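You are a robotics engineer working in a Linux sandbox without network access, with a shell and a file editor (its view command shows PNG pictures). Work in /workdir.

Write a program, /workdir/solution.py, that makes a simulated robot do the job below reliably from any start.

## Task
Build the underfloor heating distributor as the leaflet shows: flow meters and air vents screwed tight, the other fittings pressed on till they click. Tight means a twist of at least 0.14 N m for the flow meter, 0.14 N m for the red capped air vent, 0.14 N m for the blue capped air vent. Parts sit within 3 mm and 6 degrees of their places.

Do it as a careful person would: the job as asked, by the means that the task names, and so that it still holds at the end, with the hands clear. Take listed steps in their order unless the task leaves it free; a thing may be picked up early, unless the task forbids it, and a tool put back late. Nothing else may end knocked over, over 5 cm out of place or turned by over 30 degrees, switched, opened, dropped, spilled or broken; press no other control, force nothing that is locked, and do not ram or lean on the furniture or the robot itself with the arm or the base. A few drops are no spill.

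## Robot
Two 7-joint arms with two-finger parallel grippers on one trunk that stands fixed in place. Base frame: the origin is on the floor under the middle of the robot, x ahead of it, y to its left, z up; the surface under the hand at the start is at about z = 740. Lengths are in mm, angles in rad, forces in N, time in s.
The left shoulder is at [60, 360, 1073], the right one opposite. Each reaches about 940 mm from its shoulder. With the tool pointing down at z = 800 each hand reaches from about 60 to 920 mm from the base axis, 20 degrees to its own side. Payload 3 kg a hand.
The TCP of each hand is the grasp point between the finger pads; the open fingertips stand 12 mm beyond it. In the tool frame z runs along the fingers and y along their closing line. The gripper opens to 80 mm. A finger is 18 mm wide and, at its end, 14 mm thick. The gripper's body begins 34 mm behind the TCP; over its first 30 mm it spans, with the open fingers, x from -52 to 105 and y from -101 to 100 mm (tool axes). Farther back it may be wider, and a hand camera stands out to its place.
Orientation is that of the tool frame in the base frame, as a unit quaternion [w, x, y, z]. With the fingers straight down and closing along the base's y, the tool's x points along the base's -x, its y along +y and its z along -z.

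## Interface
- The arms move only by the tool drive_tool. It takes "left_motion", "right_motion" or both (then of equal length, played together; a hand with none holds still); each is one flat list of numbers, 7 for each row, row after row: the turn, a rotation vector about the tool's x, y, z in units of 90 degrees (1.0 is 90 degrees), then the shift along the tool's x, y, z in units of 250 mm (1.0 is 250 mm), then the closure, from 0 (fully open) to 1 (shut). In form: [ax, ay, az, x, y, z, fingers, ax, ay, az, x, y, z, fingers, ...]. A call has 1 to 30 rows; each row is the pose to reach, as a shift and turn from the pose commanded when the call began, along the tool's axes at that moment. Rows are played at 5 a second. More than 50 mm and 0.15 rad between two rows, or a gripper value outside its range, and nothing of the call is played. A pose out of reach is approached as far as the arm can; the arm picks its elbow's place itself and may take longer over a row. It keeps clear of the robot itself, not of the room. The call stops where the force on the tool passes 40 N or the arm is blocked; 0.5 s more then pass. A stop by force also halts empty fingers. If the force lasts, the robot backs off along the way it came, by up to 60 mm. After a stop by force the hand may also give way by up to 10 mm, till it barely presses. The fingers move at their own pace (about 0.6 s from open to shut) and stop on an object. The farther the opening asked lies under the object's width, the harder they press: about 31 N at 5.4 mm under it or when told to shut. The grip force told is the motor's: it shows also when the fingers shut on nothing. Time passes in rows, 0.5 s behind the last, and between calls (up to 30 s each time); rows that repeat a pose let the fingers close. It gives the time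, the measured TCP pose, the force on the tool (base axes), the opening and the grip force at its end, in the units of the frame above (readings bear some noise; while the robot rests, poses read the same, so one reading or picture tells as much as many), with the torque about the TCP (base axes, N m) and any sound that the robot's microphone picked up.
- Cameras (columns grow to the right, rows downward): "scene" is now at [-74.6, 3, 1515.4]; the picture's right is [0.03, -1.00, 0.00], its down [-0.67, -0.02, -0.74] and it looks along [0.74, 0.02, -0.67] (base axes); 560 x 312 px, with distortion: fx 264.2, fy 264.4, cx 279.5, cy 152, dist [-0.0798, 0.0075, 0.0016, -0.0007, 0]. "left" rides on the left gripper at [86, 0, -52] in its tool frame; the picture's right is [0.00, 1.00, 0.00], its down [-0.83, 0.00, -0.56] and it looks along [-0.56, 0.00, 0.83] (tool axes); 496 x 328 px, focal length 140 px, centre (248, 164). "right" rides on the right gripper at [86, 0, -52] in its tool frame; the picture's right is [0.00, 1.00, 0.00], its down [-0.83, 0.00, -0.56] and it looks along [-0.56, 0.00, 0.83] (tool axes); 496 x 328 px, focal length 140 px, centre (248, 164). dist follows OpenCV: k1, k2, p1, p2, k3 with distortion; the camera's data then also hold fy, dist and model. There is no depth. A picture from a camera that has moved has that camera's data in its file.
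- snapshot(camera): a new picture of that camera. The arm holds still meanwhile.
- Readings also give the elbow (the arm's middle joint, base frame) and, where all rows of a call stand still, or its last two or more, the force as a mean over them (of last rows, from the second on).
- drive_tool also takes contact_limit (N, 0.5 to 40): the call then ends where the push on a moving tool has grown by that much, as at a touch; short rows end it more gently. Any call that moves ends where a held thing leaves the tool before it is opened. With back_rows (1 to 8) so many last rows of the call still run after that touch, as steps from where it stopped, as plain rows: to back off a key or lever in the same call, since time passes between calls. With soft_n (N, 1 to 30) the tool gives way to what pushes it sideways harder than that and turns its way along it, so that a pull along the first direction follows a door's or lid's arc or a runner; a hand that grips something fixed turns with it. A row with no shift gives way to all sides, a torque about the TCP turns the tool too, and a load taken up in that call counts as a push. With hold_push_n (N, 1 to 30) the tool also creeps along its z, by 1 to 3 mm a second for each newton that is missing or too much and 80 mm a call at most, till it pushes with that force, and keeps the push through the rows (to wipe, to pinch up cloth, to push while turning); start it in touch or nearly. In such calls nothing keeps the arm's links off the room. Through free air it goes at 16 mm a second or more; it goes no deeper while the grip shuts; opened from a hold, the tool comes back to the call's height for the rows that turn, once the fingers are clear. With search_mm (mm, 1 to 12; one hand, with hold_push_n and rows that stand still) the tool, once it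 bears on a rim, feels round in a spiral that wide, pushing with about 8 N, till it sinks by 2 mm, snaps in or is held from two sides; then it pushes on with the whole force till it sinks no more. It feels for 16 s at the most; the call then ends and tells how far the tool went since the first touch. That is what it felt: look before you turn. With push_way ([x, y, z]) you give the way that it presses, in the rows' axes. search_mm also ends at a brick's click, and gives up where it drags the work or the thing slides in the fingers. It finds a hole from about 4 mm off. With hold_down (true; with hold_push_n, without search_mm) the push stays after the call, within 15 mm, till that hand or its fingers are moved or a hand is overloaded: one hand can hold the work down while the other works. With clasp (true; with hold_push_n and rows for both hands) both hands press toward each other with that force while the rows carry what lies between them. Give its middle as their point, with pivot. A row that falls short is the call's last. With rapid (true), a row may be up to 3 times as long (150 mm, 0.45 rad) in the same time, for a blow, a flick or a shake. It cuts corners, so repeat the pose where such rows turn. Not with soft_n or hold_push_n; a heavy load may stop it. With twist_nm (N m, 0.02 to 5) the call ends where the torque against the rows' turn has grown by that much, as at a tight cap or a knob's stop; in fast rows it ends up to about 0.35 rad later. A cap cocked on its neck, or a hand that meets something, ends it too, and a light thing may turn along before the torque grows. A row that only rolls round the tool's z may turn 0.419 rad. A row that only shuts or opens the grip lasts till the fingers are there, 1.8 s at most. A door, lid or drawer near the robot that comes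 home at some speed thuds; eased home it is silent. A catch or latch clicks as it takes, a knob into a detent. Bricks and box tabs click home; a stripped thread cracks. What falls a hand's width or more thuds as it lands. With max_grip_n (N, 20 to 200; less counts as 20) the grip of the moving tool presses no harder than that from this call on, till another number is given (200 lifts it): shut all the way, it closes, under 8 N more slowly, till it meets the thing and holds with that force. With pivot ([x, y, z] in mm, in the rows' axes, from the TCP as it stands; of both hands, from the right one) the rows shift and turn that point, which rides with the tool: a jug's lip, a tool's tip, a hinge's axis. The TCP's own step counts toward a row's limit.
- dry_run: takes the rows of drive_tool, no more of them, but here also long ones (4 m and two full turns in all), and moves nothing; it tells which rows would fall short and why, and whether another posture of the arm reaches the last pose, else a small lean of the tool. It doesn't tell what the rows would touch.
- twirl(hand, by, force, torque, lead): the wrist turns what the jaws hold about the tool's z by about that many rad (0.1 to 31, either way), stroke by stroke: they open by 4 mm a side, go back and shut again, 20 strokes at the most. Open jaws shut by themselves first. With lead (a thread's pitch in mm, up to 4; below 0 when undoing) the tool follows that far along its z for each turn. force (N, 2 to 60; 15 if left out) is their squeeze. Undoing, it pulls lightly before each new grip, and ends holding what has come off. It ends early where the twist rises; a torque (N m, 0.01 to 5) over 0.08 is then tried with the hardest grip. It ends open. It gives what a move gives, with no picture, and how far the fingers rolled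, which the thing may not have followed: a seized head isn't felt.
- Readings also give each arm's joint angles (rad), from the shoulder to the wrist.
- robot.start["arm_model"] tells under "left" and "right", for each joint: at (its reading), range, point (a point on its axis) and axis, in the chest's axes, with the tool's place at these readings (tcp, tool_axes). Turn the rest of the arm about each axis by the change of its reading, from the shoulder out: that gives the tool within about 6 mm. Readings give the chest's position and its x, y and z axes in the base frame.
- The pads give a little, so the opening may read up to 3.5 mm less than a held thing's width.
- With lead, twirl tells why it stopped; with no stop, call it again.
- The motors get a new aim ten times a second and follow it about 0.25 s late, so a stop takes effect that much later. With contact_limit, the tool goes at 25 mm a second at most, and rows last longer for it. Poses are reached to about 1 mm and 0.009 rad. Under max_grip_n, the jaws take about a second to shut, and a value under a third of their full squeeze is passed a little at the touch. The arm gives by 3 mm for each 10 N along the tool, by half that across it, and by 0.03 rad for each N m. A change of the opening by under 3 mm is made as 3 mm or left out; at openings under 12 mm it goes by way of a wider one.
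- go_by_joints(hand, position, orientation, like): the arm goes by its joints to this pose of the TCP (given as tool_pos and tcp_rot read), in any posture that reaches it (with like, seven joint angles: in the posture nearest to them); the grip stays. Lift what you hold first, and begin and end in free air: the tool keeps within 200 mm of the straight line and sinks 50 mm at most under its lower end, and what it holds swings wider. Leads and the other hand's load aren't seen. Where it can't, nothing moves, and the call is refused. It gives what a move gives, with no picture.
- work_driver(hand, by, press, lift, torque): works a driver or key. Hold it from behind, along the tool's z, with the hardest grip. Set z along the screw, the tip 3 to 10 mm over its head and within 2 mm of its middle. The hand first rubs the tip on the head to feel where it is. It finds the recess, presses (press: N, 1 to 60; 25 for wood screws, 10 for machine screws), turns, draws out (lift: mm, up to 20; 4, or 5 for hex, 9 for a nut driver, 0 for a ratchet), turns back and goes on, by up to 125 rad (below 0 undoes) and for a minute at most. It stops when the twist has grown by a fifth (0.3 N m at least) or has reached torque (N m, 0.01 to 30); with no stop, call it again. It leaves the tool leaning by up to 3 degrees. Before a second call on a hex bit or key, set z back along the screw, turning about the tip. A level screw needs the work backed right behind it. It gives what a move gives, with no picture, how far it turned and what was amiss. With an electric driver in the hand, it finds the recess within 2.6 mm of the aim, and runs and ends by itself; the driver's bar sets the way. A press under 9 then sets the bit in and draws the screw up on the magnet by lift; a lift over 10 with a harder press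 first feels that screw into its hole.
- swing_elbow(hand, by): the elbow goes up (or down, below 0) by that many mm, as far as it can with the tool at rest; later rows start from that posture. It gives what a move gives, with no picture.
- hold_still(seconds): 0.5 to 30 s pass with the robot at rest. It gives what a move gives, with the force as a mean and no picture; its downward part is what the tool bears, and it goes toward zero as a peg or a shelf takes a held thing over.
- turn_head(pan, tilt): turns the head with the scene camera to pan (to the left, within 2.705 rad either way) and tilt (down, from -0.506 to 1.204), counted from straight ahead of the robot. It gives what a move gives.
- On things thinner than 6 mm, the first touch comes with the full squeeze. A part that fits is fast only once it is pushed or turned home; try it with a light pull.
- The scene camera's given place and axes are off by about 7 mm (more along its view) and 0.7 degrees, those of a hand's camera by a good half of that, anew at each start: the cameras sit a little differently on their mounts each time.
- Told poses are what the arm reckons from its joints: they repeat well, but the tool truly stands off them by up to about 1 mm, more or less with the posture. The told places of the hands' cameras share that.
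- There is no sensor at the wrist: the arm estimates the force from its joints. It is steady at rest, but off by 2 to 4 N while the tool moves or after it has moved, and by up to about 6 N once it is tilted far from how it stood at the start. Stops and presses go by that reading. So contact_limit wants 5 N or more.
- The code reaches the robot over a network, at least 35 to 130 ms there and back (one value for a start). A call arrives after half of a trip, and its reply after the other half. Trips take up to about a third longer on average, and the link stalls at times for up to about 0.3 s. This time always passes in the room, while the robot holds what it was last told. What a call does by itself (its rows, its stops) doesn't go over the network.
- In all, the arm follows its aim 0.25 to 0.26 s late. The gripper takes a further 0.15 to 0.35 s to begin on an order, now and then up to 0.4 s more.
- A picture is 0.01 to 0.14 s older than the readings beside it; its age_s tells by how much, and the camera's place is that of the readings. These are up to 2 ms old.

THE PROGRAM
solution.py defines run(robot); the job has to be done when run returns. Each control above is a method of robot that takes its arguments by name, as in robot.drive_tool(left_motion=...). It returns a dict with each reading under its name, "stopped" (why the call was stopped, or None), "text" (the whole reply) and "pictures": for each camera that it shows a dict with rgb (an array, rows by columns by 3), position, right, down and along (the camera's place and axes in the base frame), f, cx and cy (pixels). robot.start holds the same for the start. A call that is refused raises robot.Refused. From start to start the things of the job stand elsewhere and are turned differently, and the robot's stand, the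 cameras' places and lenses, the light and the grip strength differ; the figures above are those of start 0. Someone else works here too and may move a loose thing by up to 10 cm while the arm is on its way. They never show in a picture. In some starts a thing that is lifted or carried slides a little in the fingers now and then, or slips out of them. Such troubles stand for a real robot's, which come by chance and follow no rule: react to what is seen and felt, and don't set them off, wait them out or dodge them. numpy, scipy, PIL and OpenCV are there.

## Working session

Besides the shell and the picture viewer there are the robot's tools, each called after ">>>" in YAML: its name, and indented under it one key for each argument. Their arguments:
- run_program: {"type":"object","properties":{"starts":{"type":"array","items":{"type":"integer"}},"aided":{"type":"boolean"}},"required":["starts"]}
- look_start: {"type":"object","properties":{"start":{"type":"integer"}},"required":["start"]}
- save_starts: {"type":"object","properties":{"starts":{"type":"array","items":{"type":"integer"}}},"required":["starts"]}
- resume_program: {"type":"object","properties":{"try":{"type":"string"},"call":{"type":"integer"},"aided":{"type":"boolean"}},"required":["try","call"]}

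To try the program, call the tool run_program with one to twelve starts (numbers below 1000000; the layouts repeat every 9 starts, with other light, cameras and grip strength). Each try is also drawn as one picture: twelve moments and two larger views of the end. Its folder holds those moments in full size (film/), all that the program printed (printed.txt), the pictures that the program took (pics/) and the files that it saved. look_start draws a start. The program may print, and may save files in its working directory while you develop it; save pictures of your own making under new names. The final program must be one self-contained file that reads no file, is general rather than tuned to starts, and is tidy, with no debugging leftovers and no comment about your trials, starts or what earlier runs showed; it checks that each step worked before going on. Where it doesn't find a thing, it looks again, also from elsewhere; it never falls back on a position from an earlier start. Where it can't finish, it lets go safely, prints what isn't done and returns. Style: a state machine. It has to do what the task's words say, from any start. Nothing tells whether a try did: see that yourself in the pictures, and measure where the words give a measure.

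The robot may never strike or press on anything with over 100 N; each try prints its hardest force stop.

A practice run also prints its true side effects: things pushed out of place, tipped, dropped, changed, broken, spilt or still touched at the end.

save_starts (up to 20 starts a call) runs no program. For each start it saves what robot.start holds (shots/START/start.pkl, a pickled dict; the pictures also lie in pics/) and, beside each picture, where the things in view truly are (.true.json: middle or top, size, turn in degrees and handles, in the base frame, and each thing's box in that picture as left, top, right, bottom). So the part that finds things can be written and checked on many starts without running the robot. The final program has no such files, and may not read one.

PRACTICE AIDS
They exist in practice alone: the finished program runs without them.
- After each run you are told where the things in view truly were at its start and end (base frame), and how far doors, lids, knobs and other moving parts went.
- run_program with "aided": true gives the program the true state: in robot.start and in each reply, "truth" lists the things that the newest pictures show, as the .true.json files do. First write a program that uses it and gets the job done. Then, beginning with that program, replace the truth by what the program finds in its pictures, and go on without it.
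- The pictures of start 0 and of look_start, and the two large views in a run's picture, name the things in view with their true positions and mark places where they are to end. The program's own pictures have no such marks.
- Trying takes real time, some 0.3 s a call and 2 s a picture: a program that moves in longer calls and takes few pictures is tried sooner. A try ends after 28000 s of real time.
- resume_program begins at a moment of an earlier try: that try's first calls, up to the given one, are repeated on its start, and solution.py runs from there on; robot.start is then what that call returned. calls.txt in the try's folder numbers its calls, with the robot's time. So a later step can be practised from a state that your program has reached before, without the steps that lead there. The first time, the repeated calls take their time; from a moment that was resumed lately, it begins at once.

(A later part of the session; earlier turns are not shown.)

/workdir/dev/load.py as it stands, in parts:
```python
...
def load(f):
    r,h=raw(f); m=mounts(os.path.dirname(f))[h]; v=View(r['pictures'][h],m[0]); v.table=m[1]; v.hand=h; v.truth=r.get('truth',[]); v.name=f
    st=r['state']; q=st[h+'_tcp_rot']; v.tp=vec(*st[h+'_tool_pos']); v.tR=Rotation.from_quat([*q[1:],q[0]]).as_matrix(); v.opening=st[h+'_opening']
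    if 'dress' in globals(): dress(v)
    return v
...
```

```bash
cd /workdir; cat dev/protolib.py; cat dev/e12.py; cat dev/load.py; cat dev/t10.py
```

```text
import pickle
np.set_printoptions(precision=1,suppress=True,linewidth=200)
def box_points(lo,hi,step):
    ax=[np.linspace(a,b,max(2,int(np.ceil((b-a)/step))+1)) for a,b in zip(lo,hi)]
    P=np.stack(np.meshgrid(*ax,indexing='ij'),-1).reshape(-1,3)
    return P[((P==lo)|(P==hi)).any(1)]
BODY=np.vstack([box_points(vec(-20,-102,-50),vec(20,102,-34),8),box_points(vec(-31,-102,-90),vec(31,102,-50),14),box_points(vec(-52,-16,-81),vec(-20,16,-44),8),box_points(vec(20,-13,-70),vec(108,13,-42),9)])
def gripper_points(w):
    F=box_points(vec(-9,0,-34),vec(9,14,12),4.7); F[:,1]+=w/2+np.clip(-F[:,2]/26,0,1)*12*F[:,1]/14
    return np.vstack([F,F*vec(1,-1,1),BODY])
def clearance(P,obs,T=740):
    d=P[:,2].min()-T+8
    for (x,y,yaw,hx,hy,r,top) in obs:
        c,s=np.cos(np.radians(yaw)),np.sin(np.radians(yaw)); u,v=P[:,0]-x,P[:,1]-y
        a,b=abs(c*u+s*v)-hx,abs(c*v-s*u)-hy
        h=np.hypot(np.maximum(a,0),np.maximum(b,0))+np.minimum(np.maximum(a,b),0)-r; z=P[:,2]-top
        d=min(d,(np.hypot(np.maximum(h,0),np.maximum(z,0))+np.minimum(np.maximum(h,z),0)).min())
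    return d
def reachable(h,p,R):
    sh=vec(60,360*SIGN[h],1073); d=p-207*R[:,2]-sh; a=d@R[:,2]
    az=np.degrees(np.arctan2(p[1]-sh[1],p[0]-sh[0]))
    return np.hypot(np.sqrt(d@d-a*a)-88,a)<710 and SIGN[h]*(tool_angles(R)[0]-az)<105
class Hand:
    def __init__(s,robot,h): s.r=robot; s.h=h; s.read(robot.start); s.w=80
    def read(s,r):
        h=s.h; s.last=r; s.p=vec(*r[h+'_tool_pos']); q=r[h+'_tcp_rot']; s.R=Rotation.from_quat([*q[1:],q[0]]).as_matrix(); s.o=r[h+'_opening']; s.stop=r.get('stopped')
        if 'heard' in r['text'] or (s.stop and 'as much as' not in s.stop) or 'out of reach' in r['text']: print('  !',r['time'],s.p,s.o,[l[:120] for l in r['text'].split('\n') if 'heard' in l or 'stopped' in l or 'reach' in l])
    def play(s,poses,**kw):
        rows=[float(x) for p,R,w in poses for x in (*Rotation.from_matrix(s.R.T@R).as_rotvec()/(np.pi/2),*s.R.T@(p-s.p)/250,1-w/80)]
        s.w=poses[-1][2]; s.read(s.r.drive_tool(**{s.h+'_motion':rows},**kw))
    def move(s,p,R=None,step=40,w=None,**kw):
        R=s.R if R is None else R; w=s.w if w is None else w
        while True:
            a,b=tool_angles(s.R),tool_angles(R); n=int(max(np.linalg.norm(p-s.p)/step,np.linalg.norm(a-b)/7.5))+1
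            s.play([(s.p+(p-s.p)*k/n,tool(*(a+(b-a)*k/n)),w) for k in range(1,min(n,30)+1)],**kw)
            if n<=30 or s.stop or 'out of reach' in s.last['text']: return
    def jaws(s,w): s.play([(s.p,s.R,w)]*2)
    def snap(s,tag):
        r=s.r.snapshot(camera=s.h); r['state']={k:v for k,v in s.last.items() if k!='pictures'}; r['tag']=tag
        Hand.n+=1; pickle.dump(r,open('%03d_%s.pkl'%(Hand.n,tag),'wb')); return r.get('truth',[])
Hand.n=0
SURVEY=[(560,260,900,0,0,0),(760,130,930,0,10,0),(760,400,920,0,10,0),(720,330,900,70,0,0),(720,260,900,-80,0,0),(560,200,880,-70,-20,0),(520,180,860,0,-25,0),(520,280,870,0,0,25),(520,160,870,0,0,-25),(560,220,860,60,15,0)]
KIND={'clamp':(13.5,20,14),'flow':(38,14,59),'actuator':(32,39,51),'vent':(25,29,49),'thermo':(15,34,22),'wheel':(15,40,22)}
def kind(t): return next((k for k in KIND if k in t['name']),None)
def obstacle(t):
    x,y,z=t['centre']; k=kind(t)
    if k=='clamp' or 'bar' in t['name']: return (x,y,t['yaw'],t['size'][0]/2,t['size'][1]/2,0,t['foot_top_z'][1])
    return (x,y,0,0,0,t['size'][0]/2,t['foot_top_z'][1])
def stretch(h,p,R):
    sh=vec(60,360*SIGN[h],1073); d=p-207*R[:,2]-sh; a=d@R[:,2]
    return np.hypot(np.sqrt(d@d-a*a)-88,a)
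def run(robot):
    H={h:Hand(robot,h) for h in SIGN}; things=[]
    def note(T):
        for t in T:
            if 'leaflet' not in t['name'] and not any(u['name']==t['name'] and apart(u['centre'],t['centre'])<15 for u in things): things.append(t)
    for h,a in H.items():
        s=SIGN[h]
        for x,y,z,yaw,lean,roll in SURVEY[1:3]:
            a.move(vec(x,s*y,z),tool(s*yaw,lean,s*roll)); note(a.snap('survey'))
        a.move(vec(480,s*450,950),DOWN)
    yb=[t for t in things if 'red banded' in t['name']][0]['centre'][1]-282.5
    fixed=[(758,yb,0,97,124,0,752),(710,yb,0,28,98,0,820),(806,yb,0,28,98,0,848)]
    spots={h:[vec(x,yb+SIGN[h]*y,0) for x in (520,460) for y in (180,250,320,390,460)] for h in SIGN}
    def shift(a,t):
        k=kind(t); hg,w,top=KIND[k]; h=a.h
        for tr in range(3):
            obs=[obstacle(u) for u in things if u is not t and apart(u['centre'],t['centre'])<330]+fixed; G=gripper_points(w+14); best=None
            for lean in (0,8,15,22):
                for yaw in ([wrap(t['yaw']+90,180)] if k=='clamp' else range(-90,91,15)):
                    R=tool(yaw,lean); p=flat(t['centre'])+(740+hg)*UP-3.5*R[:,2]
                    if not (reachable(h,p,R) and reachable(h,flat(p)+900*UP,R)): continue
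                    c=min(clearance(G@R.T+p,obs),8)
                    if best is None or c>best[0]: best=c,p,R
            if best is None or best[0]<2: return False
            _,p,R=best; a.move(flat(a.p)+900*UP); a.move(flat(p)+900*UP,R,w=w+14); a.move(flat(p)+(740+top+35)*UP,R)
            a.move(p,R,step=10,contact_limit=8)
            T=[u for u in a.snap('down') if u['name']==t['name'] and not any(v is not t and v['name']==u['name'] and apart(v['centre'],u['centre'])<15 for v in things)]
            if T:
                u=min(T,key=lambda u:apart(u['centre'],t['centre']))
                if apart(u['centre'],t['centre'])>2: print('moved',t['name']); t.update(u); continue
            a.jaws(0); q=spots[h].pop(0)+p[2]*UP
            for z,st in ((p+75*UP,25),(q+75*UP,40),(q+15*UP,20),(q,5)):
                a.move(z,R,step=st,**({'contact_limit':8} if st==5 else {}))
                if a.o<5: print('LOST',t['name']); break
            a.jaws(w+14); a.move(flat(a.p)+900*UP); t['centre']=[q[0],q[1],t['centre'][2]]; return True
    for h,name,seat in (('left','red banded',vec(806,yb,824)),('right','blue banded',vec(710,yb,796))):
        a=H[h]; s=SIGN[h]; t=[t for t in things if name in t['name']][0]; c=vec(*t['centre'])+vec(0,3,4); best=None
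        def T(tag=''):
            u=[u for u in a.snap('bar') if name in u['name']][0]
            print('  ',tag,'o',a.o,'rel',vec(*u['centre'])-a.p,'tilt',u['tilt'],'yaw',u['yaw'],a.last[h+'_wrist_force']); return u
        for lam in (10,16,22):
            for th in range(24,38,2):
                G=lambda l:turn('y',-th)@turn('x',-s*l)@tool(s*90); R=G(lam); R1=turn('x',-s*lam)@tool(s*90)
                if max(stretch(h,c-3.5*R[:,2],G(l)) for l in (lam,lam-12))<715 and stretch(h,seat+vec(0,25,0)-3.5*R1[:,2],R1)<715:
                    if best is None or th<best[0]: best=th,lam
        if best is None: print('unreachable',name); best=36,22
        th,lam=best; R=G(lam-12); p=c-3.5*R[:,2]; R1=turn('x',-s*lam)@tool(s*90); print(name,best)
        P=np.vstack([gripper_points(60)@G(l).T+p-d*R[:,2] for l,d in ((lam,0),(lam-12,0),(lam-12,30),(lam-12,60))])
        def blocks(u):
            x,y,z=u['centre']
            return clearance(P[P[:,2]>745],[obstacle(u)],0)<6 or (abs(x-seat[0])<50 and -190<y-yb<235 and u['foot_top_z'][1]>seat[2]-30)
        todo=[u for u in things if kind(u) and blocks(u)]; print('clear',len(todo))
        for k in range(2):
            for u in list(todo):
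                b=H['left' if u['centre'][1]>yb else 'right']
                if shift(b,u): todo.remove(u)
                if b is not a: b.move(vec(480,SIGN[b.h]*450,950),DOWN)
        if todo: print('blocked'); continue
        a.move(vec(760,p[1],930),R,w=60); a.move(p-70*R[:,2],R); T('hover'); a.move(p-20*R[:,2],R); a.move(p,R,step=8,contact_limit=8); a.play([(a.p,a.R,0)]*4)
        R0=a.R
        for k in range(4):
            R0=G(lam-12) ; a.play([(p,G(lam-12+d),0) for d in ((6,12,6,0,6,12) if k==0 else (6,0,6,12,6,0,6,12))])
            if a.o<33: break
        T('rocked %d'%k)
        if a.o>33: a.play([(a.p,a.R,w) for w in (34,37,40,43,46,50,60)]); a.move(a.p-70*R[:,2],R); a.move(vec(480,s*450,950),DOWN); continue
        R=G(lam); a.move(vec(915,a.p[1],850),R,step=12); T('lifted')
        ok=a.o>30
        if ok: a.move(vec(800,a.p[1],seat[2]+70),R1,step=25); u=T('level'); ok=a.o>30
        if ok: a.move(seat+vec(0,25,70),R1,step=30); u=T('above'); ok=a.o>30
        if ok:
            for k in range(2):
                a.move(a.p+seat+vec(0,22.5,42)-vec(*u['centre']),turn('z',-wrap(u['yaw'],180))@a.R,step=10); u=T('near')
            q=a.p.copy(); Rq=a.R
            for dx,dy in ((0,0),(1.2,0),(-1.2,0),(0,1.5),(0,-1.5),(1.2,1.5),(-1.2,1.5),(1.2,-1.5),(-1.2,-1.5)):
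                a.move(q+vec(dx,dy,-8),Rq,step=5); a.move(q+vec(dx,dy,-52),Rq,step=4,contact_limit=10); print('   peck',dx,dy,a.p-q,a.last[h+'_wrist_force'])
                if q[2]-a.p[2]>42: break
            a.jaws(52); u=T('seated'); print(u['centre'],yb)
        else: print('BAR LOST'); a.jaws(60)
        a.move(flat(a.p)+950*UP); a.move(vec(480,s*450,950),DOWN)
import glob,pickle,os,sys,time
for _f in sorted(glob.glob('/workdir/dev/src/*.py')): exec(compile(open(_f).read(),_f,'exec'))
np.set_printoptions(precision=2,suppress=True,linewidth=200)
SETS=sorted(glob.glob('/workdir/runs/02[02]_start*'),key=lambda d:int(d.split('start')[1]))
def raw(f):
    r=pickle.load(open(f,'rb')); h=list(r['pictures'])[0]; return r,h
def mounts(d):
    fn=d+'/mounts.pk'
    if not os.path.exists(fn):
        out={}
        for h in SIGN:
            fs=sorted(glob.glob(d+'/*_survey.pkl')) or sorted(glob.glob(d+'/%s*.pkl'%h[0]))
            vs=[View(r['pictures'][h],np.zeros(6)) for r,g in map(raw,fs) if g==h]
            t=time.time(); out[h]=calibrate(vs,740.); print(d[-12:],h,out[h][0],round(out[h][1],2),getattr(calibrate,'info',0),round(time.time()-t,1))
        pickle.dump(out,open(fn,'wb'))
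    return pickle.load(open(fn,'rb'))
def load(f):
    r,h=raw(f); m=mounts(os.path.dirname(f))[h]; v=View(r['pictures'][h],m[0]); v.table=m[1]; v.hand=h; v.truth=r.get('truth',[]); v.name=f
    st=r['state']; q=st[h+'_tcp_rot']; v.tp=vec(*st[h+'_tool_pos']); v.tR=Rotation.from_quat([*q[1:],q[0]]).as_matrix(); v.opening=st[h+'_opening']
    if 'dress' in globals(): dress(v)
    return v
def short(n):
    for k,s in (('clamp','clamp'),('flow','flow meter'),('actuator','actuator')):
        if k in n: return s
    for k,s in (('bar','bar'),('vent','vent'),('thermo','thermometer'),('wheel','wheel')):
        if k in n: return n.split()[0]+' '+s
def true_things(v,z=None):
    out=[]
    for t in v.truth:
        n=short(t['name'])
        if n is None or t['tilt']>3: continue
        R=turn('z',t['yaw']+90); p=vec(*t['centre'][:2],t['foot_top_z'][0])
        if 'bar' in n: p=p+vec(0,0,18)-R@vec(0,22.5,0)
        out.append(Thing(n,p+(v.table-740)*UP,R))
    return out
def dress(v):
    v.fingers=[Thing('finger',v.tp+s*v.opening/2*v.tR[:,1],v.tR@np.diag([s,s,1.])) for s in (1,-1)]
def draw(v,things,box=None,s=4,others=(),size=None):
    im=np.ascontiguousarray(v.rgb[...,::-1]); im=(255*(im/255.)**.8).astype(np.uint8)
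    if box is None:
        c=np.vstack([v.project(t.place(t.shape.corners))[0] for t in things]); box=np.r_[np.maximum(c.min(0)-8,0),np.minimum(c.max(0)+8,[495,327])].astype(int)
    x0,y0,x1,y1=box
    if size: s=size/max(x1-x0,y1-y0,1)
    M=np.float32([[-s,0,s*x1],[0,-s,s*y1]]); out=cv2.warpAffine(im,M,(size,size) if size else (int(s*(x1-x0)),int(s*(y1-y0))),flags=cv2.INTER_CUBIC)
    for t in things:
        P,px,w,i,o=outline(t,v,[u for u in others if u is not t and not (u.name==t.name and apart(u.pos,t.pos)<12)])
        if not len(P): continue
        d=edge_offsets(v,px,w,i,o,2.5)
        for p,n,e in zip(px,w,d):
            cv2.circle(out,tuple(np.int32(M@np.r_[p,1])),1,(0,255,0) if np.isfinite(e) else (255,0,255),-1)
            if np.isfinite(e): cv2.line(out,tuple(np.int32(M@np.r_[p,1])),tuple(np.int32(M@np.r_[p+e*n,1])),(0,255,255))
    return out
def montage(ims,cols,fn='/workdir/v/a.png'):
    H=max(i.shape[0] for i in ims);W=max(i.shape[1] for i in ims); o=np.zeros((-(-len(ims)//cols)*H,cols*W,3),np.uint8)
    for k,i in enumerate(ims): o[k//cols*H:k//cols*H+i.shape[0],k%cols*W:k%cols*W+i.shape[1]]=i
    cv2.imwrite(fn,o)
exec(open('load.py').read())
NAMES=['board','red bar','blue bar']+['actuator']*3+['red wheel','blue wheel','red thermometer','blue thermometer','red vent','blue vent']+['flow meter']*3+['clamp']*4
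for d in SETS:
    V=[load(f) for f in sorted(glob.glob(d+'/*_survey.pkl'))]; TT=[t for v in V for t in true_things(v)]; z=np.mean([v.table for v in V]); t0=time.time()
    S=Search(V,[]); out=[]
    for n in NAMES:
        area=lambda P:(P[:,0]>450)&(P[:,0]<990)&(abs(P[:,1])<650)
        t,sc=S.upright(n,z+8*('bar' in n),area,(-20,20) if n in NAMES[:3] else (0,360))
        near=[v for v in V if np.linalg.norm(v.pos-t.pos)<380]
        u,q,c=settle(t,near,SLIDE+(SPIN if n in NAMES[:3]+['clamp'] else []),S.known); S.explain([u])
        e=min([apart(w.pos,u.pos) for w in TT if w.name==n]+[99]); out.append('%s %.2f %.2f%s'%(n.split()[-1][:2],sc,q,' !!%.0f'%e if e>3 and 'wheel' not in n else '') if n!='board' else 'board %.2f %.2f %s %.1f'%(sc,q,u.pos[:2].round(1),u.yaw))
    print(d[-7:],round(time.time()-t0),'|'.join(out))
```

```bash
cd /workdir; ls runs; ls runs/024*/ | head -30; cat runs/024_start*/printed.txt | head -80
```

```text
002_start1
003_start0
004_start0
005_start0
006_start0
007_start0
008_start0
009_start0
010_start0
011_start0
012_start0
013_start0
014_start0
015_start0
016_start0
017_start0
018_start0
019_start0
020_start1
020_start2
021_start1
022_start10
022_start3
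022_start4
022_start5
022_start6
022_start7
022_start8
022_start9
023_start0
024_start10
024_start8
024_start9
runs/024_start10/:
001_survey.pkl
002_survey.pkl
003_survey.pkl
004_survey.pkl
005_down.pkl
006_bar.pkl
007_bar.pkl
008_bar.pkl
009_bar.pkl
010_bar.pkl
011_bar.pkl
012_bar.pkl
013_bar.pkl
014_down.pkl
015_down.pkl
016_bar.pkl
017_bar.pkl
018_bar.pkl
019_bar.pkl
020_bar.pkl
021_bar.pkl
022_bar.pkl
023_bar.pkl
calls.txt
film
film.png
pics
printed.txt
solution.py
red banded (30, 22)
clear 1
   hover o 60.1 rel [ 36.4 -15.7 -66.8] tilt 0 yaw -90.0 [0.0, 0.1, -1.1]
  ! 41.5 [928.3 261.1 785.6] 32.0 ['stopped in row 6 (left hand): the held thing left the tool; the commanded pose is now the measured one']
   rocked 0 o 32.0 rel [ 1.7 -4.1 -1.6] tilt 30 yaw -90.0 [2.5, -1.0, -0.1]
   lifted o 32.0 rel [ 1.2 -4.3 -1.4] tilt 30 yaw -90.0 [0.5, 1.1, -6.1]
   level o 32.0 rel [ 0.5 -4.3 -1.8] tilt 0 yaw -90.0 [1.3, 2.1, -6.3]
   above o 32.0 rel [ 1.  -4.3 -1.7] tilt 1 yaw -90.0 [1.8, 0.7, -5.6]
  ! 50.1 [804.9   1.4 883.7] 32.0 ['left hand out of reach, approached as far as the arm can: row 5 (row 5: joint 7 at its end (1 is at the shoulder); short']
   near o 32.0 rel [ 3.1 -3.4 -1.7] tilt 0 yaw -56.0 [-0.1, 1.3, -6.7]
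  ! 52.2 [803.5   3.1 882. ] 32.0 ['left hand out of reach, approached as far as the arm can: row 7 (row 7: the arm is stretched; short by 2.0 mm and 0.157 ']
   near o 32.0 rel [-0.5 -4.1 -2. ] tilt 0 yaw -98.0 [1.1, 2.0, -7.6]
   peck 0 0 [  0.2  -1.6 -19.9] [2.0, 1.8, -6.8]
   peck 1.2 0 [  1.3   1.5 -19.8] [0.1, 2.0, -7.3]
   peck -1.2 0 [ -0.2  -0.2 -19.7] [3.1, 0.8, -6.6]
   peck 0 1.5 [  0.4   1.3 -19.7] [0.1, 0.7, -3.2]
   peck 0 -1.5 [ -0.6  -1.6 -19.7] [1.8, 1.4, -6.1]
   peck 1.2 1.5 [  1.5   1.1 -19.7] [-0.5, 1.1, -5.0]
   peck -1.2 1.5 [ -0.7   2.7 -19.7] [1.7, 0.6, -5.7]
   peck 1.2 -1.5 [  0.   -2.2 -19.7] [0.3, 1.0, -7.0]
   peck -1.2 -1.5 [ -1.2  -1.3 -19.8] [0.1, 1.3, -6.9]
   seated o 52.4 rel [-4.1 -3.5 -5.3] tilt 22 yaw -99.0 [-1.3, 3.2, -2.4]
[798.0, -2.0, 857.0] -24.5
blue banded (28, 10)
clear 2
  ! 94.2 [ 754.3 -202.   789.8] 44.7 ['stopped in row 1 (right hand): the force on the tool passed its limit at 40 N (the readings are from after the stop); th']
LOST valve actuator
   hover o 60.1 rel [ 34.7  -5.1 -67.2] tilt 0 yaw -90.0 [-1.9, 0.9, -2.9]
   rocked 0 o 32.0 rel [ 1.2 -2.7 -3. ] tilt 28 yaw -90.0 [-2.3, 0.1, 1.9]
   lifted o 32.0 rel [ 0.8 -2.4 -3.1] tilt 28 yaw -90.0 [-1.2, 1.6, -7.9]
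   level o 37.6 rel [-0.6  1.  -3.5] tilt 2 yaw -107.0 [9.5, -1.3, -7.6]
  ! 136.2 [ 748.4 -124.1  884.1] 32.0 ['stopped in row 8 (right hand): the force on the tool passed its limit at 46 N (the readings are from after the stop); th']
   above o 32.0 rel [ 0.6 -7.9 -4.1] tilt 10 yaw -90.0 [-0.4, 1.2, -7.6]
  ! 138.8 [734.1 -74.1 876.4] 32.1 ['stopped in row 10 (right hand): the force on the tool passed its limit at 48 N (the readings are from after the stop); t']
   near o 32.1 rel [ 12.9 -11.9  -4.4] tilt 18 yaw -43.0 [-4.6, -4.0, -0.6]
  ! 140.0 [730.4 -62.1 874.9] 32.0 ['stopped in row 4 (right hand): the force on the tool passed its limit at 40 N (the readings are from after the stop); th']
   near o 32.0 rel [ 15.6 -10.9  -1.9] tilt 25 yaw -34.0 [-4.6, 2.4, -3.7]
   peck 0 0 [0.2 0.4 0.1] [-3.5, 2.6, -3.1]
   peck 1.2 0 [ 0.   0.5 -0.1] [-4.9, 0.8, -2.8]
   peck -1.2 0 [-0.4  0.7 -0.7] [-1.1, 1.7, -4.0]
   peck 0 1.5 [-0.1  0.8 -0.8] [-2.1, 2.3, -2.0]
   peck 0 -1.5 [-0.1  0.3 -0.6] [-1.7, 1.8, -1.1]
   peck 1.2 1.5 [ 0.1  0.2 -0.2] [-3.3, 2.0, -1.0]
   peck -1.2 1.5 [-0.2  0.2 -0.5] [-0.7, 1.5, -2.3]
   peck 1.2 -1.5 [ 0.1  0.1 -0.3] [-3.6, 0.7, -1.6]
   peck -1.2 -1.5 [-0.1 -0.7 -0.6] [-3.2, 1.6, -1.3]
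   seated o 52.1 rel [ 12.1 -13.2  -6.3] tilt 27 yaw -28.0 [-0.4, 1.3, 1.8]
[743.0, -76.0, 870.0] -24.5
red banded (30, 22)
clear 3
   hover o 60.0 rel [ 36.1 -15.2 -66.4] tilt 0 yaw -90.0 [-0.3, -1.8, -2.3]
  ! 78.1 [928.8 263.1 786.4] 32.0 ['stopped in row 6 (left hand): the held thing left the tool; the commanded pose is now the measured one']
   rocked 0 o 32.0 rel [ 1.2 -4.1 -2.4] tilt 30 yaw -91.0 [1.3, -0.5, -0.8]
   lifted o 32.0 rel [ 0.8 -3.8 -1.2] tilt 30 yaw -93.0 [-1.0, 0.5, -7.1]
   level o 32.0 rel [ 0.3 -3.6 -2.1] tilt 5 yaw -90.0 [-0.4, -0.5, -8.7]
   above o 32.0 rel [ 0.1 -4.3 -2.6] tilt 5 yaw -90.0 [0.0, 0.5, -8.0]
  ! 87.1 [805.4   3.2 885.5] 32.0 ['left hand out of reach, approached as far as the arm can: row 5 (row 5: joint 7 at its end (1 is at the shoulder); short']
   near o 32.0 rel [ 2.6 -4.2 -1.5] tilt 6 yaw -56.0 [0.1, 0.7, -7.9]
  ! 89.1 [803.8   4.6 882.5] 32.0 ['left hand out of reach, approached as far as the arm can: row 7 (row 7: the arm is stretched; short by 2.0 mm and 0.157 ']
   near o 32.0 rel [-0.8 -4.6 -1.5] tilt 6 yaw -98.0 [-1.0, 1.6, -7.9]
   peck 0 0 [  0.2  -1.  -19.6] [-0.8, 1.5, -5.9]
   peck 1.2 0 [  1.5   1.3 -18.8] [-1.4, 0.5, -5.5]
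   peck -1.2 0 [ -1.2   1.6 -20. ] [-1.9, 0.5, -6.2]
   peck 0 1.5 [  0.    1.2 -19.5] [-1.0, 0.4, -5.6]
   peck 0 -1.5 [ -0.4  -1.1 -19.3] [0.5, -0.3, -4.6]
   peck 1.2 1.5 [  0.6   2.  -19.2] [-1.4, -0.2, -5.0]
   peck -1.2 1.5 [ -1.    0.7 -19.4] [-3.3, 1.0, -5.2]
   peck 1.2 -1.5 [  1.2  -1.2 -19.3] [-0.4, -0.7, -4.0]
   peck -1.2 -1.5 [ -1.   -2.  -19.2] [0.1, -0.9, -6.5]
   seated o 52.2 rel [-4.7 -3.9 -6.5] tilt 21 yaw -99.0 [-2.9, -0.3, -2.7]
[798.0, -1.0, 857.0] -23.5
blue banded (28, 16)
clear 2
   hover o 60.0 rel [ 34.7   3.  -68.1] tilt 0 yaw -90.0 [1.6, -0.7, 0.0]
   rocked 0 o 32.0 rel [ 3.1 -2.8 -5. ] tilt 28 yaw -89.0 [1.1, -1.8, 5.2]
   lifted o 32.0 rel [ 3.1 -2.8 -4.9] tilt 28 yaw -90.0 [-0.1, -2.3, -9.0]
   level o 36.4 rel [ 0.4 -0.3 -5.4] tilt 2 yaw -106.0 [11.7, -1.9, -7.9]
   above o 32.0 rel [ 0.  -5.4 -2.3] tilt 4 yaw -86.0 [1.9, -3.4, -5.7]
  ! 182.9 [693.2  -4.1 841.9] 52.8 ['stopped in row 12 (right hand): the force on the tool passed its limit at 44 N (the readings are from after the stop); t']
   near o 52.8 rel [  4.8 -12.9  -3.9] tilt 11 yaw -60.0 [-6.9, -10.2, -3.3]
```

View /workdir/start0/pics/000_scene.png

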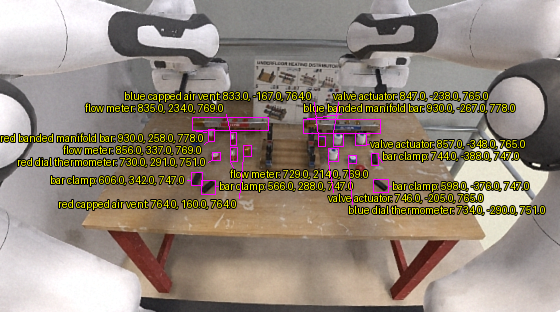

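```bash
cd /workdir; grep -l twist_nm dev/*.py; cat dev/e8.py | cut -c1-260 | head -70; grep -h -i "twist\|torque grew" runs/01[5-9]_start0/printed.txt | head -5; python3 - <<'E'
import pickle,glob
r=pickle.load(open(sorted(glob.glob('/workdir/runs/024_start10/*bar.pkl'))[1],'rb'))
print(r['state']['text']); print(r['state'].keys())
E
```

```text
dev/e6.py
def seat(a,name,c,o,R0,yaw,offs,hi,tag,op):
    q=c+Rz(yaw)@o; R=Rz(yaw)@R0
    a.move(A(q[0],q[1],950),R); a.move(q+A(0,0,50),R); a.snap(tag+'1'); a.servo(q+A(0,0,hi),R,step=10,contact_limit=8); a.snap(tag+'2'); show(a,name,q)
    window(a,q,hi,offs,lim=5)
    a.servo(q+A(0,0,hi),R); a.log('touch',a.dz(-hi-3,step=2,contact_limit=6)); show(a,name,q); print(q)
    a.log('press',a.dz(-25,step=2,contact_limit=28)); show(a,name,q); a.snap(tag+'3')
    a.grip(op); a.dz(70); a.snap(tag+'4'); show(a,name,q)
def run(robot):
    r=Arm(robot,'right'); l=Arm(robot,'left'); l.move([600,350,950],DOWN)
    W=[(0,0),(-1,0),(1,0),(-2,0),(2,0),(-3,0),(3,0),(0,-2),(0,2)]
    R0=Ry(-8)@DOWN
    o=pick(r,'actuator',(857,-348),32,R0,yaw=0,op=56,profile=(56,52,48,40,24)); r.snap('a0')
    seat(r,'actuator',A(710,-24.7,812),o,R0,0,W,14,'a',48); r.move([600,-350,950],DOWN)
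    o=pick(l,'thermo',(730,291),15,DOWN,yaw=-7,op=50,profile=(28,24,20,11)); l.snap('t0')
    seat(l,'thermo',A(806,101.8,840),o,DOWN,-70,W,14,'t',42); l.move([600,350,950],DOWN)
    o=pick(l,'wheel',(820,410),15,DOWN,yaw=0,op=60,profile=(28,24,20,11)); l.snap('w0')
    seat(l,'wheel',A(710,147.8,812),o,DOWN,-60,W,16,'w',52); l.move([600,350,950],DOWN)
475.9 turn left [805.2  23.5 888.6] yaw 1.2 F [0.3, -0.6, 2.3] T [0.09, -0.09, 0.17] o 14.3 30.5 | ['stops so far: 1, the hardest at 42 N', 'stopped in row 3 (left hand): the torque grew by the amount asked; the commanded pose is now the measured one']
time: 41.5
left_tool_pos: [928.3, 261.1, 785.6]
left_tcp_rot: [0.052, -0.635, 0.707, -0.308]
left_wrist_force: [2.5, -1.0, -0.1]
left_ft_torque: [0.32, 0.09, -0.23]
left_opening: 32.0
left_finger_force: 30.4
left_joint angles: [0.047, 1.395, 0.091, 0.71, 0.518, 0.567, 1.129]
left_elbow: [385.1, 336.9, 1048.0]
right_tool_pos: [480.0, -451.0, 948.8]
right_tcp_rot: [0.003, -0.002, 1.0, 0.0]
right_wrist_force: [-1.0, 1.0, 0.0]
right_ft_torque: [-0.13, -0.03, 0.06]
right_opening: 80.0
right_finger_force: 0.1
right_joint angles: [-0.276, -0.157, 0.065, 2.606, 0.017, 0.689, -0.23]
right_elbow: [91.9, -364.0, 1397.9]
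left joints allow a turn about the tool's z of: [5.061, -1.047]
chest position: [0.0, 0.1, 1073.1]
chest axes: [[1.0, 0.0, 0.0], [0.0, 1.0, 0.0], [0.0, 0.0, 1.0]]
head pan, tilt: [-0.024, 0.738]
stopped in row 6 (left hand): the held thing left the tool; the commanded pose is now the measured one
dict_keys(['stopped', 'text', 'time', 'left_tool_pos', 'left_tcp_rot', 'left_wrist_force', 'left_ft_torque', 'left_opening', 'left_finger_force', 'left_joint angles', 'left_elbow', 'right_tool_pos', 'right_tcp_rot', 'right_wrist_force', 'right_ft_torque', 'right_opening', 'right_finger_force', 'right_joint angles', 'right_elbow', "left joints allow a turn about the tool's z of", 'chest position', 'chest axes', 'head pan, tilt', 'stopped in row 6 (left hand)', 'truth'])
```

```bash
cd /workdir; cat dev/e6.py | cut -c1-240; cat dev/e7.py | cut -c1-240| head -40; for r in 015 016 017 018 019; do echo == $r; grep -h "turn\|back" runs/${r}_start0/printed.txt | cut -c1-130 | head -48; done
```

```text
def run(robot):
    r=Arm(robot,'right'); l=Arm(robot,'left')
    a=l; R0=Ry(-15)@DOWN
    o=pick(a,'flow',(729,214),38,R0,yaw=0,op=40)
    c=A(806,23.3,840); q=c+o
    a.move(q+A(0,0,60),R0); a.snap('f1'); a.servo(q+A(0,0,14),R0); a.snap('f2'); show(a,'flow',q)
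    window(a,q,12,[(0,0),(-1,0),(1,0),(0,-1),(0,1),(0,-2),(0,2),(-2,0),(2,0)],lim=5)
    show(a,'flow',q)
    a.servo(c+Rz(20)@o+A(0,0,12),Rz(20)@R0)
    a.log('touch',a.dz(-15,step=2,contact_limit=6)); a.snap('f3'); show(a,'flow',q)
    for k in range(14):
        x=a.turn(c,-80,dz=-1.5 if k<2 else -.4,twist_nm=.25); a.log('turn',x); show(a,'flow',q)
        z=a.p[2]
        a.grip(24); a.turn(c,20-a.yaw()); a.servo(c*A(1,1,0)+Rz(20)@o*A(1,1,0)+A(0,0,z),Rz(20)@R0); a.log('grip',a.grip(0))
def run(robot):
    a=Arm(robot,'left'); R0=Ry(-15)@DOWN; o=A(0,0,38)-3.5*R0[:,2]
    c=A(806,23.3,840); q=c+o
    for k in range(4):
        for j in range(8):
            x=a.turn(c,-10,ang=3.4); t=htruth(a,'flow',q); print('   ',x['time'],'yaw %.1f'%a.yaw(),t['yaw'],t['centre'][2],x['left_ft_torque'],x['left_wrist_force'],x['left_opening'],[l for l in x['text'].split('\n') if 'heard' in l])
        z=a.p[2]
        a.log('open',a.grip(24)); show(a,'flow',q); a.turn(c,20-a.yaw()); a.servo(c*A(1,1,0)+Rz(20)@o*A(1,1,0)+A(0,0,z),Rz(20)@R0); a.log('grip',a.grip(0))
    a.grip(24); a.dz(50)
== 015
== 016
358.6 turn left [804.2  24.2 892.9] yaw -59.6 F [1.0, 0.7, 1.3] T [0.13, 0.04, -0.12] o 13.9 31.6 | ['stops so far: 1, the hardest
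370.7 turn left [805.3  23.9 892.1] yaw -60.0 F [3.0, -1.6, 1.8] T [0.11, -0.04, 0.01] o 14.3 30.6 | ['stops so far: 1, the hardes
384.9 turn left [805.9  23.8 891.4] yaw -60.4 F [0.2, 0.6, 1.2] T [-0.01, -0.26, -0.02] o 14.3 31.2 | ['stops so far: 1, the harde
395.9 turn left [804.9  24.5 890.7] yaw -60.6 F [-0.3, -0.6, 1.5] T [0.13, 0.05, -0.17] o 13.9 31.0 | ['stops so far: 1, the harde
405.1 turn left [805.4  24.4 890.2] yaw -60.2 F [-0.7, -0.1, 1.7] T [0.04, 0.01, 0.09] o 14.3 31.2 | ['stops so far: 1, the hardes
417.9 turn left [805.8  24.3 890.4] yaw -60.4 F [0.2, -0.5, 0.6] T [0.2, -0.05, -0.05] o 14.3 31.4 | ['stops so far: 1, the hardes
431.8 turn left [805.1  24.1 889.8] yaw -60.0 F [0.7, 1.1, 1.1] T [0.14, 0.11, -0.01] o 13.9 31.0 | ['stops so far: 1, the hardest
441.8 turn left [806.2  24.3 889.2] yaw -60.2 F [0.1, 1.0, 2.6] T [0.03, 0.0, -0.09] o 14.3 30.6 | ['stops so far: 1, the hardest 
454.8 turn left [805.5  23.7 888.7] yaw -59.9 F [0.9, 0.2, 0.4] T [-0.01, -0.13, 0.04] o 14.3 30.9 | ['stops so far: 1, the hardes
468.1 turn left [805.4  23.9 888.4] yaw -60.2 F [1.1, 0.9, 2.0] T [-0.03, 0.05, -0.1] o 13.9 31.3 | ['stops so far: 1, the hardest
475.9 turn left [805.2  23.5 888.6] yaw 1.2 F [0.3, -0.6, 2.3] T [0.09, -0.09, 0.17] o 14.3 30.5 | ['stops so far: 1, the hardest 
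484.7 turn left [805.4  23.7 888.2] yaw -60.4 F [1.0, -0.3, 0.8] T [-0.07, 0.05, -0.08] o 14.3 31.0 | ['stops so far: 1, the harde
497.0 turn left [805.1  24.  888.1] yaw -60.2 F [0.3, -0.4, 1.3] T [0.25, 0.04, 0.08] o 14.0 31.2 | ['stops so far: 1, the hardest
506.4 turn left [805.8  24.4 887.9] yaw -60.2 F [-0.1, 0.8, 0.9] T [-0.03, 0.02, 0.03] o 14.4 30.7 | ['stops so far: 1, the hardes
== 017
== 018
Traceback (most recent call last):
== 019
```

```bash
cd /workdir; cut -c1-170 runs/017_start0/printed.txt | head -60
```

```text
    517.3 yaw 9.8 -44.0 870.0 [0.11, -0.09, -0.03] [1.7, 0.4, 0.8] 14.3 []
    518.5 yaw -0.2 -54.0 870.0 [0.18, -0.08, -0.11] [1.8, 0.0, 1.4] 14.3 []
    519.9 yaw -10.0 -64.0 870.0 [0.17, -0.16, 0.12] [-0.4, 2.7, 0.9] 14.3 []
    521.9 yaw -20.0 -74.0 870.0 [0.22, -0.21, -0.06] [0.6, -1.1, 0.8] 14.3 []
    523.1 yaw -30.1 -84.0 870.0 [0.1, 0.01, 0.04] [0.4, -0.4, 0.8] 14.3 []
    524.3 yaw -40.0 -94.0 870.0 [0.21, -0.07, -0.01] [-0.1, -0.4, -0.7] 14.3 []
    525.5 yaw -50.1 -104.0 870.0 [0.14, 0.27, 0.1] [0.7, -0.1, -1.7] 14.3 []
    526.8 yaw -59.9 -113.0 870.0 [0.04, 0.13, -0.16] [0.2, 0.3, -1.4] 14.3 []
529.1 open left [806.1  22.9 887.5] yaw -59.9 F [0.4, 1.4, 1.9] T [-0.04, -0.13, -0.05] o 24.3 0.1 | []
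truth flow meter [806.0, 23.0, 870.0] -113.0 0
535.7 grip left [804.8  23.1 886.9] yaw 20.0 F [1.4, -0.1, 0.5] T [0.06, -0.05, 0.03] o 14.0 30.6 | []
    536.9 yaw 10.1 -123.0 870.0 [0.12, -0.07, 0.09] [1.7, -0.8, 1.2] 14.0 []
    538.1 yaw 0.1 -133.0 870.0 [-0.01, -0.04, 0.26] [1.2, -0.3, 1.3] 14.0 []
    539.3 yaw -9.8 -137.0 870.0 [0.08, 0.0, 0.32] [-2.0, 0.4, 2.3] 14.3 []
    540.5 yaw -19.7 -137.0 870.0 [0.22, -0.07, 0.34] [0.6, -0.6, 1.6] 14.4 []
    541.8 yaw -29.9 -137.0 870.0 [0.21, 0.02, 0.2] [0.1, -0.6, 1.3] 14.0 []
    543.0 yaw -39.7 -137.0 870.0 [0.06, -0.07, 0.26] [-1.0, 0.9, 2.3] 14.2 []
    544.2 yaw -49.9 -137.0 870.0 [0.11, -0.18, 0.32] [-1.3, 0.4, 1.1] 14.4 []
    545.4 yaw -59.9 -137.0 870.0 [0.23, 0.09, 0.09] [-0.6, -0.3, 0.8] 14.0 []
547.0 open left [805.5  24.6 886.9] yaw -59.9 F [0.8, 0.2, 1.2] T [0.21, 0.02, 0.07] o 24.1 0.1 | []
truth flow meter [806.0, 23.0, 870.0] -137.0 0
552.7 grip left [804.9  23.2 886.8] yaw 20.0 F [0.9, 0.0, 2.0] T [0.09, -0.01, 0.11] o 14.3 30.9 | []
    553.9 yaw 10.4 -137.0 870.0 [0.04, -0.05, 0.32] [0.7, -0.9, 2.8] 14.4 []
    555.1 yaw 0.2 -137.0 870.0 [0.12, -0.16, 0.13] [1.8, -0.8, 1.3] 14.0 []
    556.3 yaw -9.3 -137.0 870.0 [0.18, 0.03, 0.34] [-3.5, 0.1, 1.3] 14.2 []
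    557.5 yaw -19.6 -137.0 870.0 [0.05, -0.1, 0.16] [0.7, 0.0, 1.6] 14.4 []
    558.8 yaw -29.7 -137.0 870.0 [0.09, 0.0, 0.08] [0.3, -1.4, 1.5] 14.0 []
    560.0 yaw -39.5 -137.0 870.0 [0.2, 0.25, 0.22] [-2.8, 1.6, 2.8] 14.2 []
    561.2 yaw -49.7 -137.0 870.0 [0.22, -0.01, 0.1] [0.6, -0.4, 1.9] 14.4 []
    562.4 yaw -59.9 -137.0 870.0 [0.1, -0.05, 0.06] [-0.4, -0.1, 1.1] 14.0 []
564.0 open left [805.7  24.8 886.8] yaw -59.9 F [1.1, 0.2, 1.0] T [0.1, -0.07, -0.05] o 24.1 0.0 | []
truth flow meter [806.0, 23.0, 870.0] -137.0 0
570.5 grip left [805.  23. 887.] yaw 20.1 F [0.5, 0.3, 0.7] T [0.11, -0.11, 0.03] o 14.3 30.7 | []
    571.7 yaw 10.3 -137.0 870.0 [0.21, 0.07, 0.29] [-2.3, -0.3, 1.6] 14.4 []
    572.9 yaw 0.1 -137.0 870.0 [0.06, -0.1, 0.16] [1.1, 1.8, 1.6] 14.0 []
    574.2 yaw -9.5 -137.0 870.0 [0.27, 0.07, 0.25] [-1.9, 1.1, 3.2] 14.2 []
    575.4 yaw -19.6 -137.0 870.0 [0.18, 0.14, 0.13] [1.5, -0.3, 2.2] 14.4 []
    576.6 yaw -29.7 -137.0 870.0 [0.15, -0.12, 0.27] [0.3, -1.3, 1.7] 14.0 []
    577.8 yaw -39.5 -137.0 870.0 [0.17, -0.12, 0.35] [-0.4, 0.2, 1.8] 14.2 []
    579.1 yaw -49.9 -137.0 870.0 [0.12, 0.02, 0.05] [-3.7, 1.4, 1.8] 14.4 []
    580.4 yaw -60.2 -137.0 870.0 [0.16, -0.05, 0.22] [-0.3, -0.2, 1.2] 14.0 []
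581.8 open left [805.2  24.6 887.2] yaw -60.2 F [0.8, 0.0, 1.3] T [0.14, -0.06, 0.09] o 24.1 0.1 | []
truth flow meter [806.0, 22.0, 870.0] -137.0 0
588.4 grip left [805.2  22.9 887.4] yaw 20.3 F [1.1, -0.5, 3.1] T [0.11, 0.1, 0.13] o 14.3 31.0 | []
```

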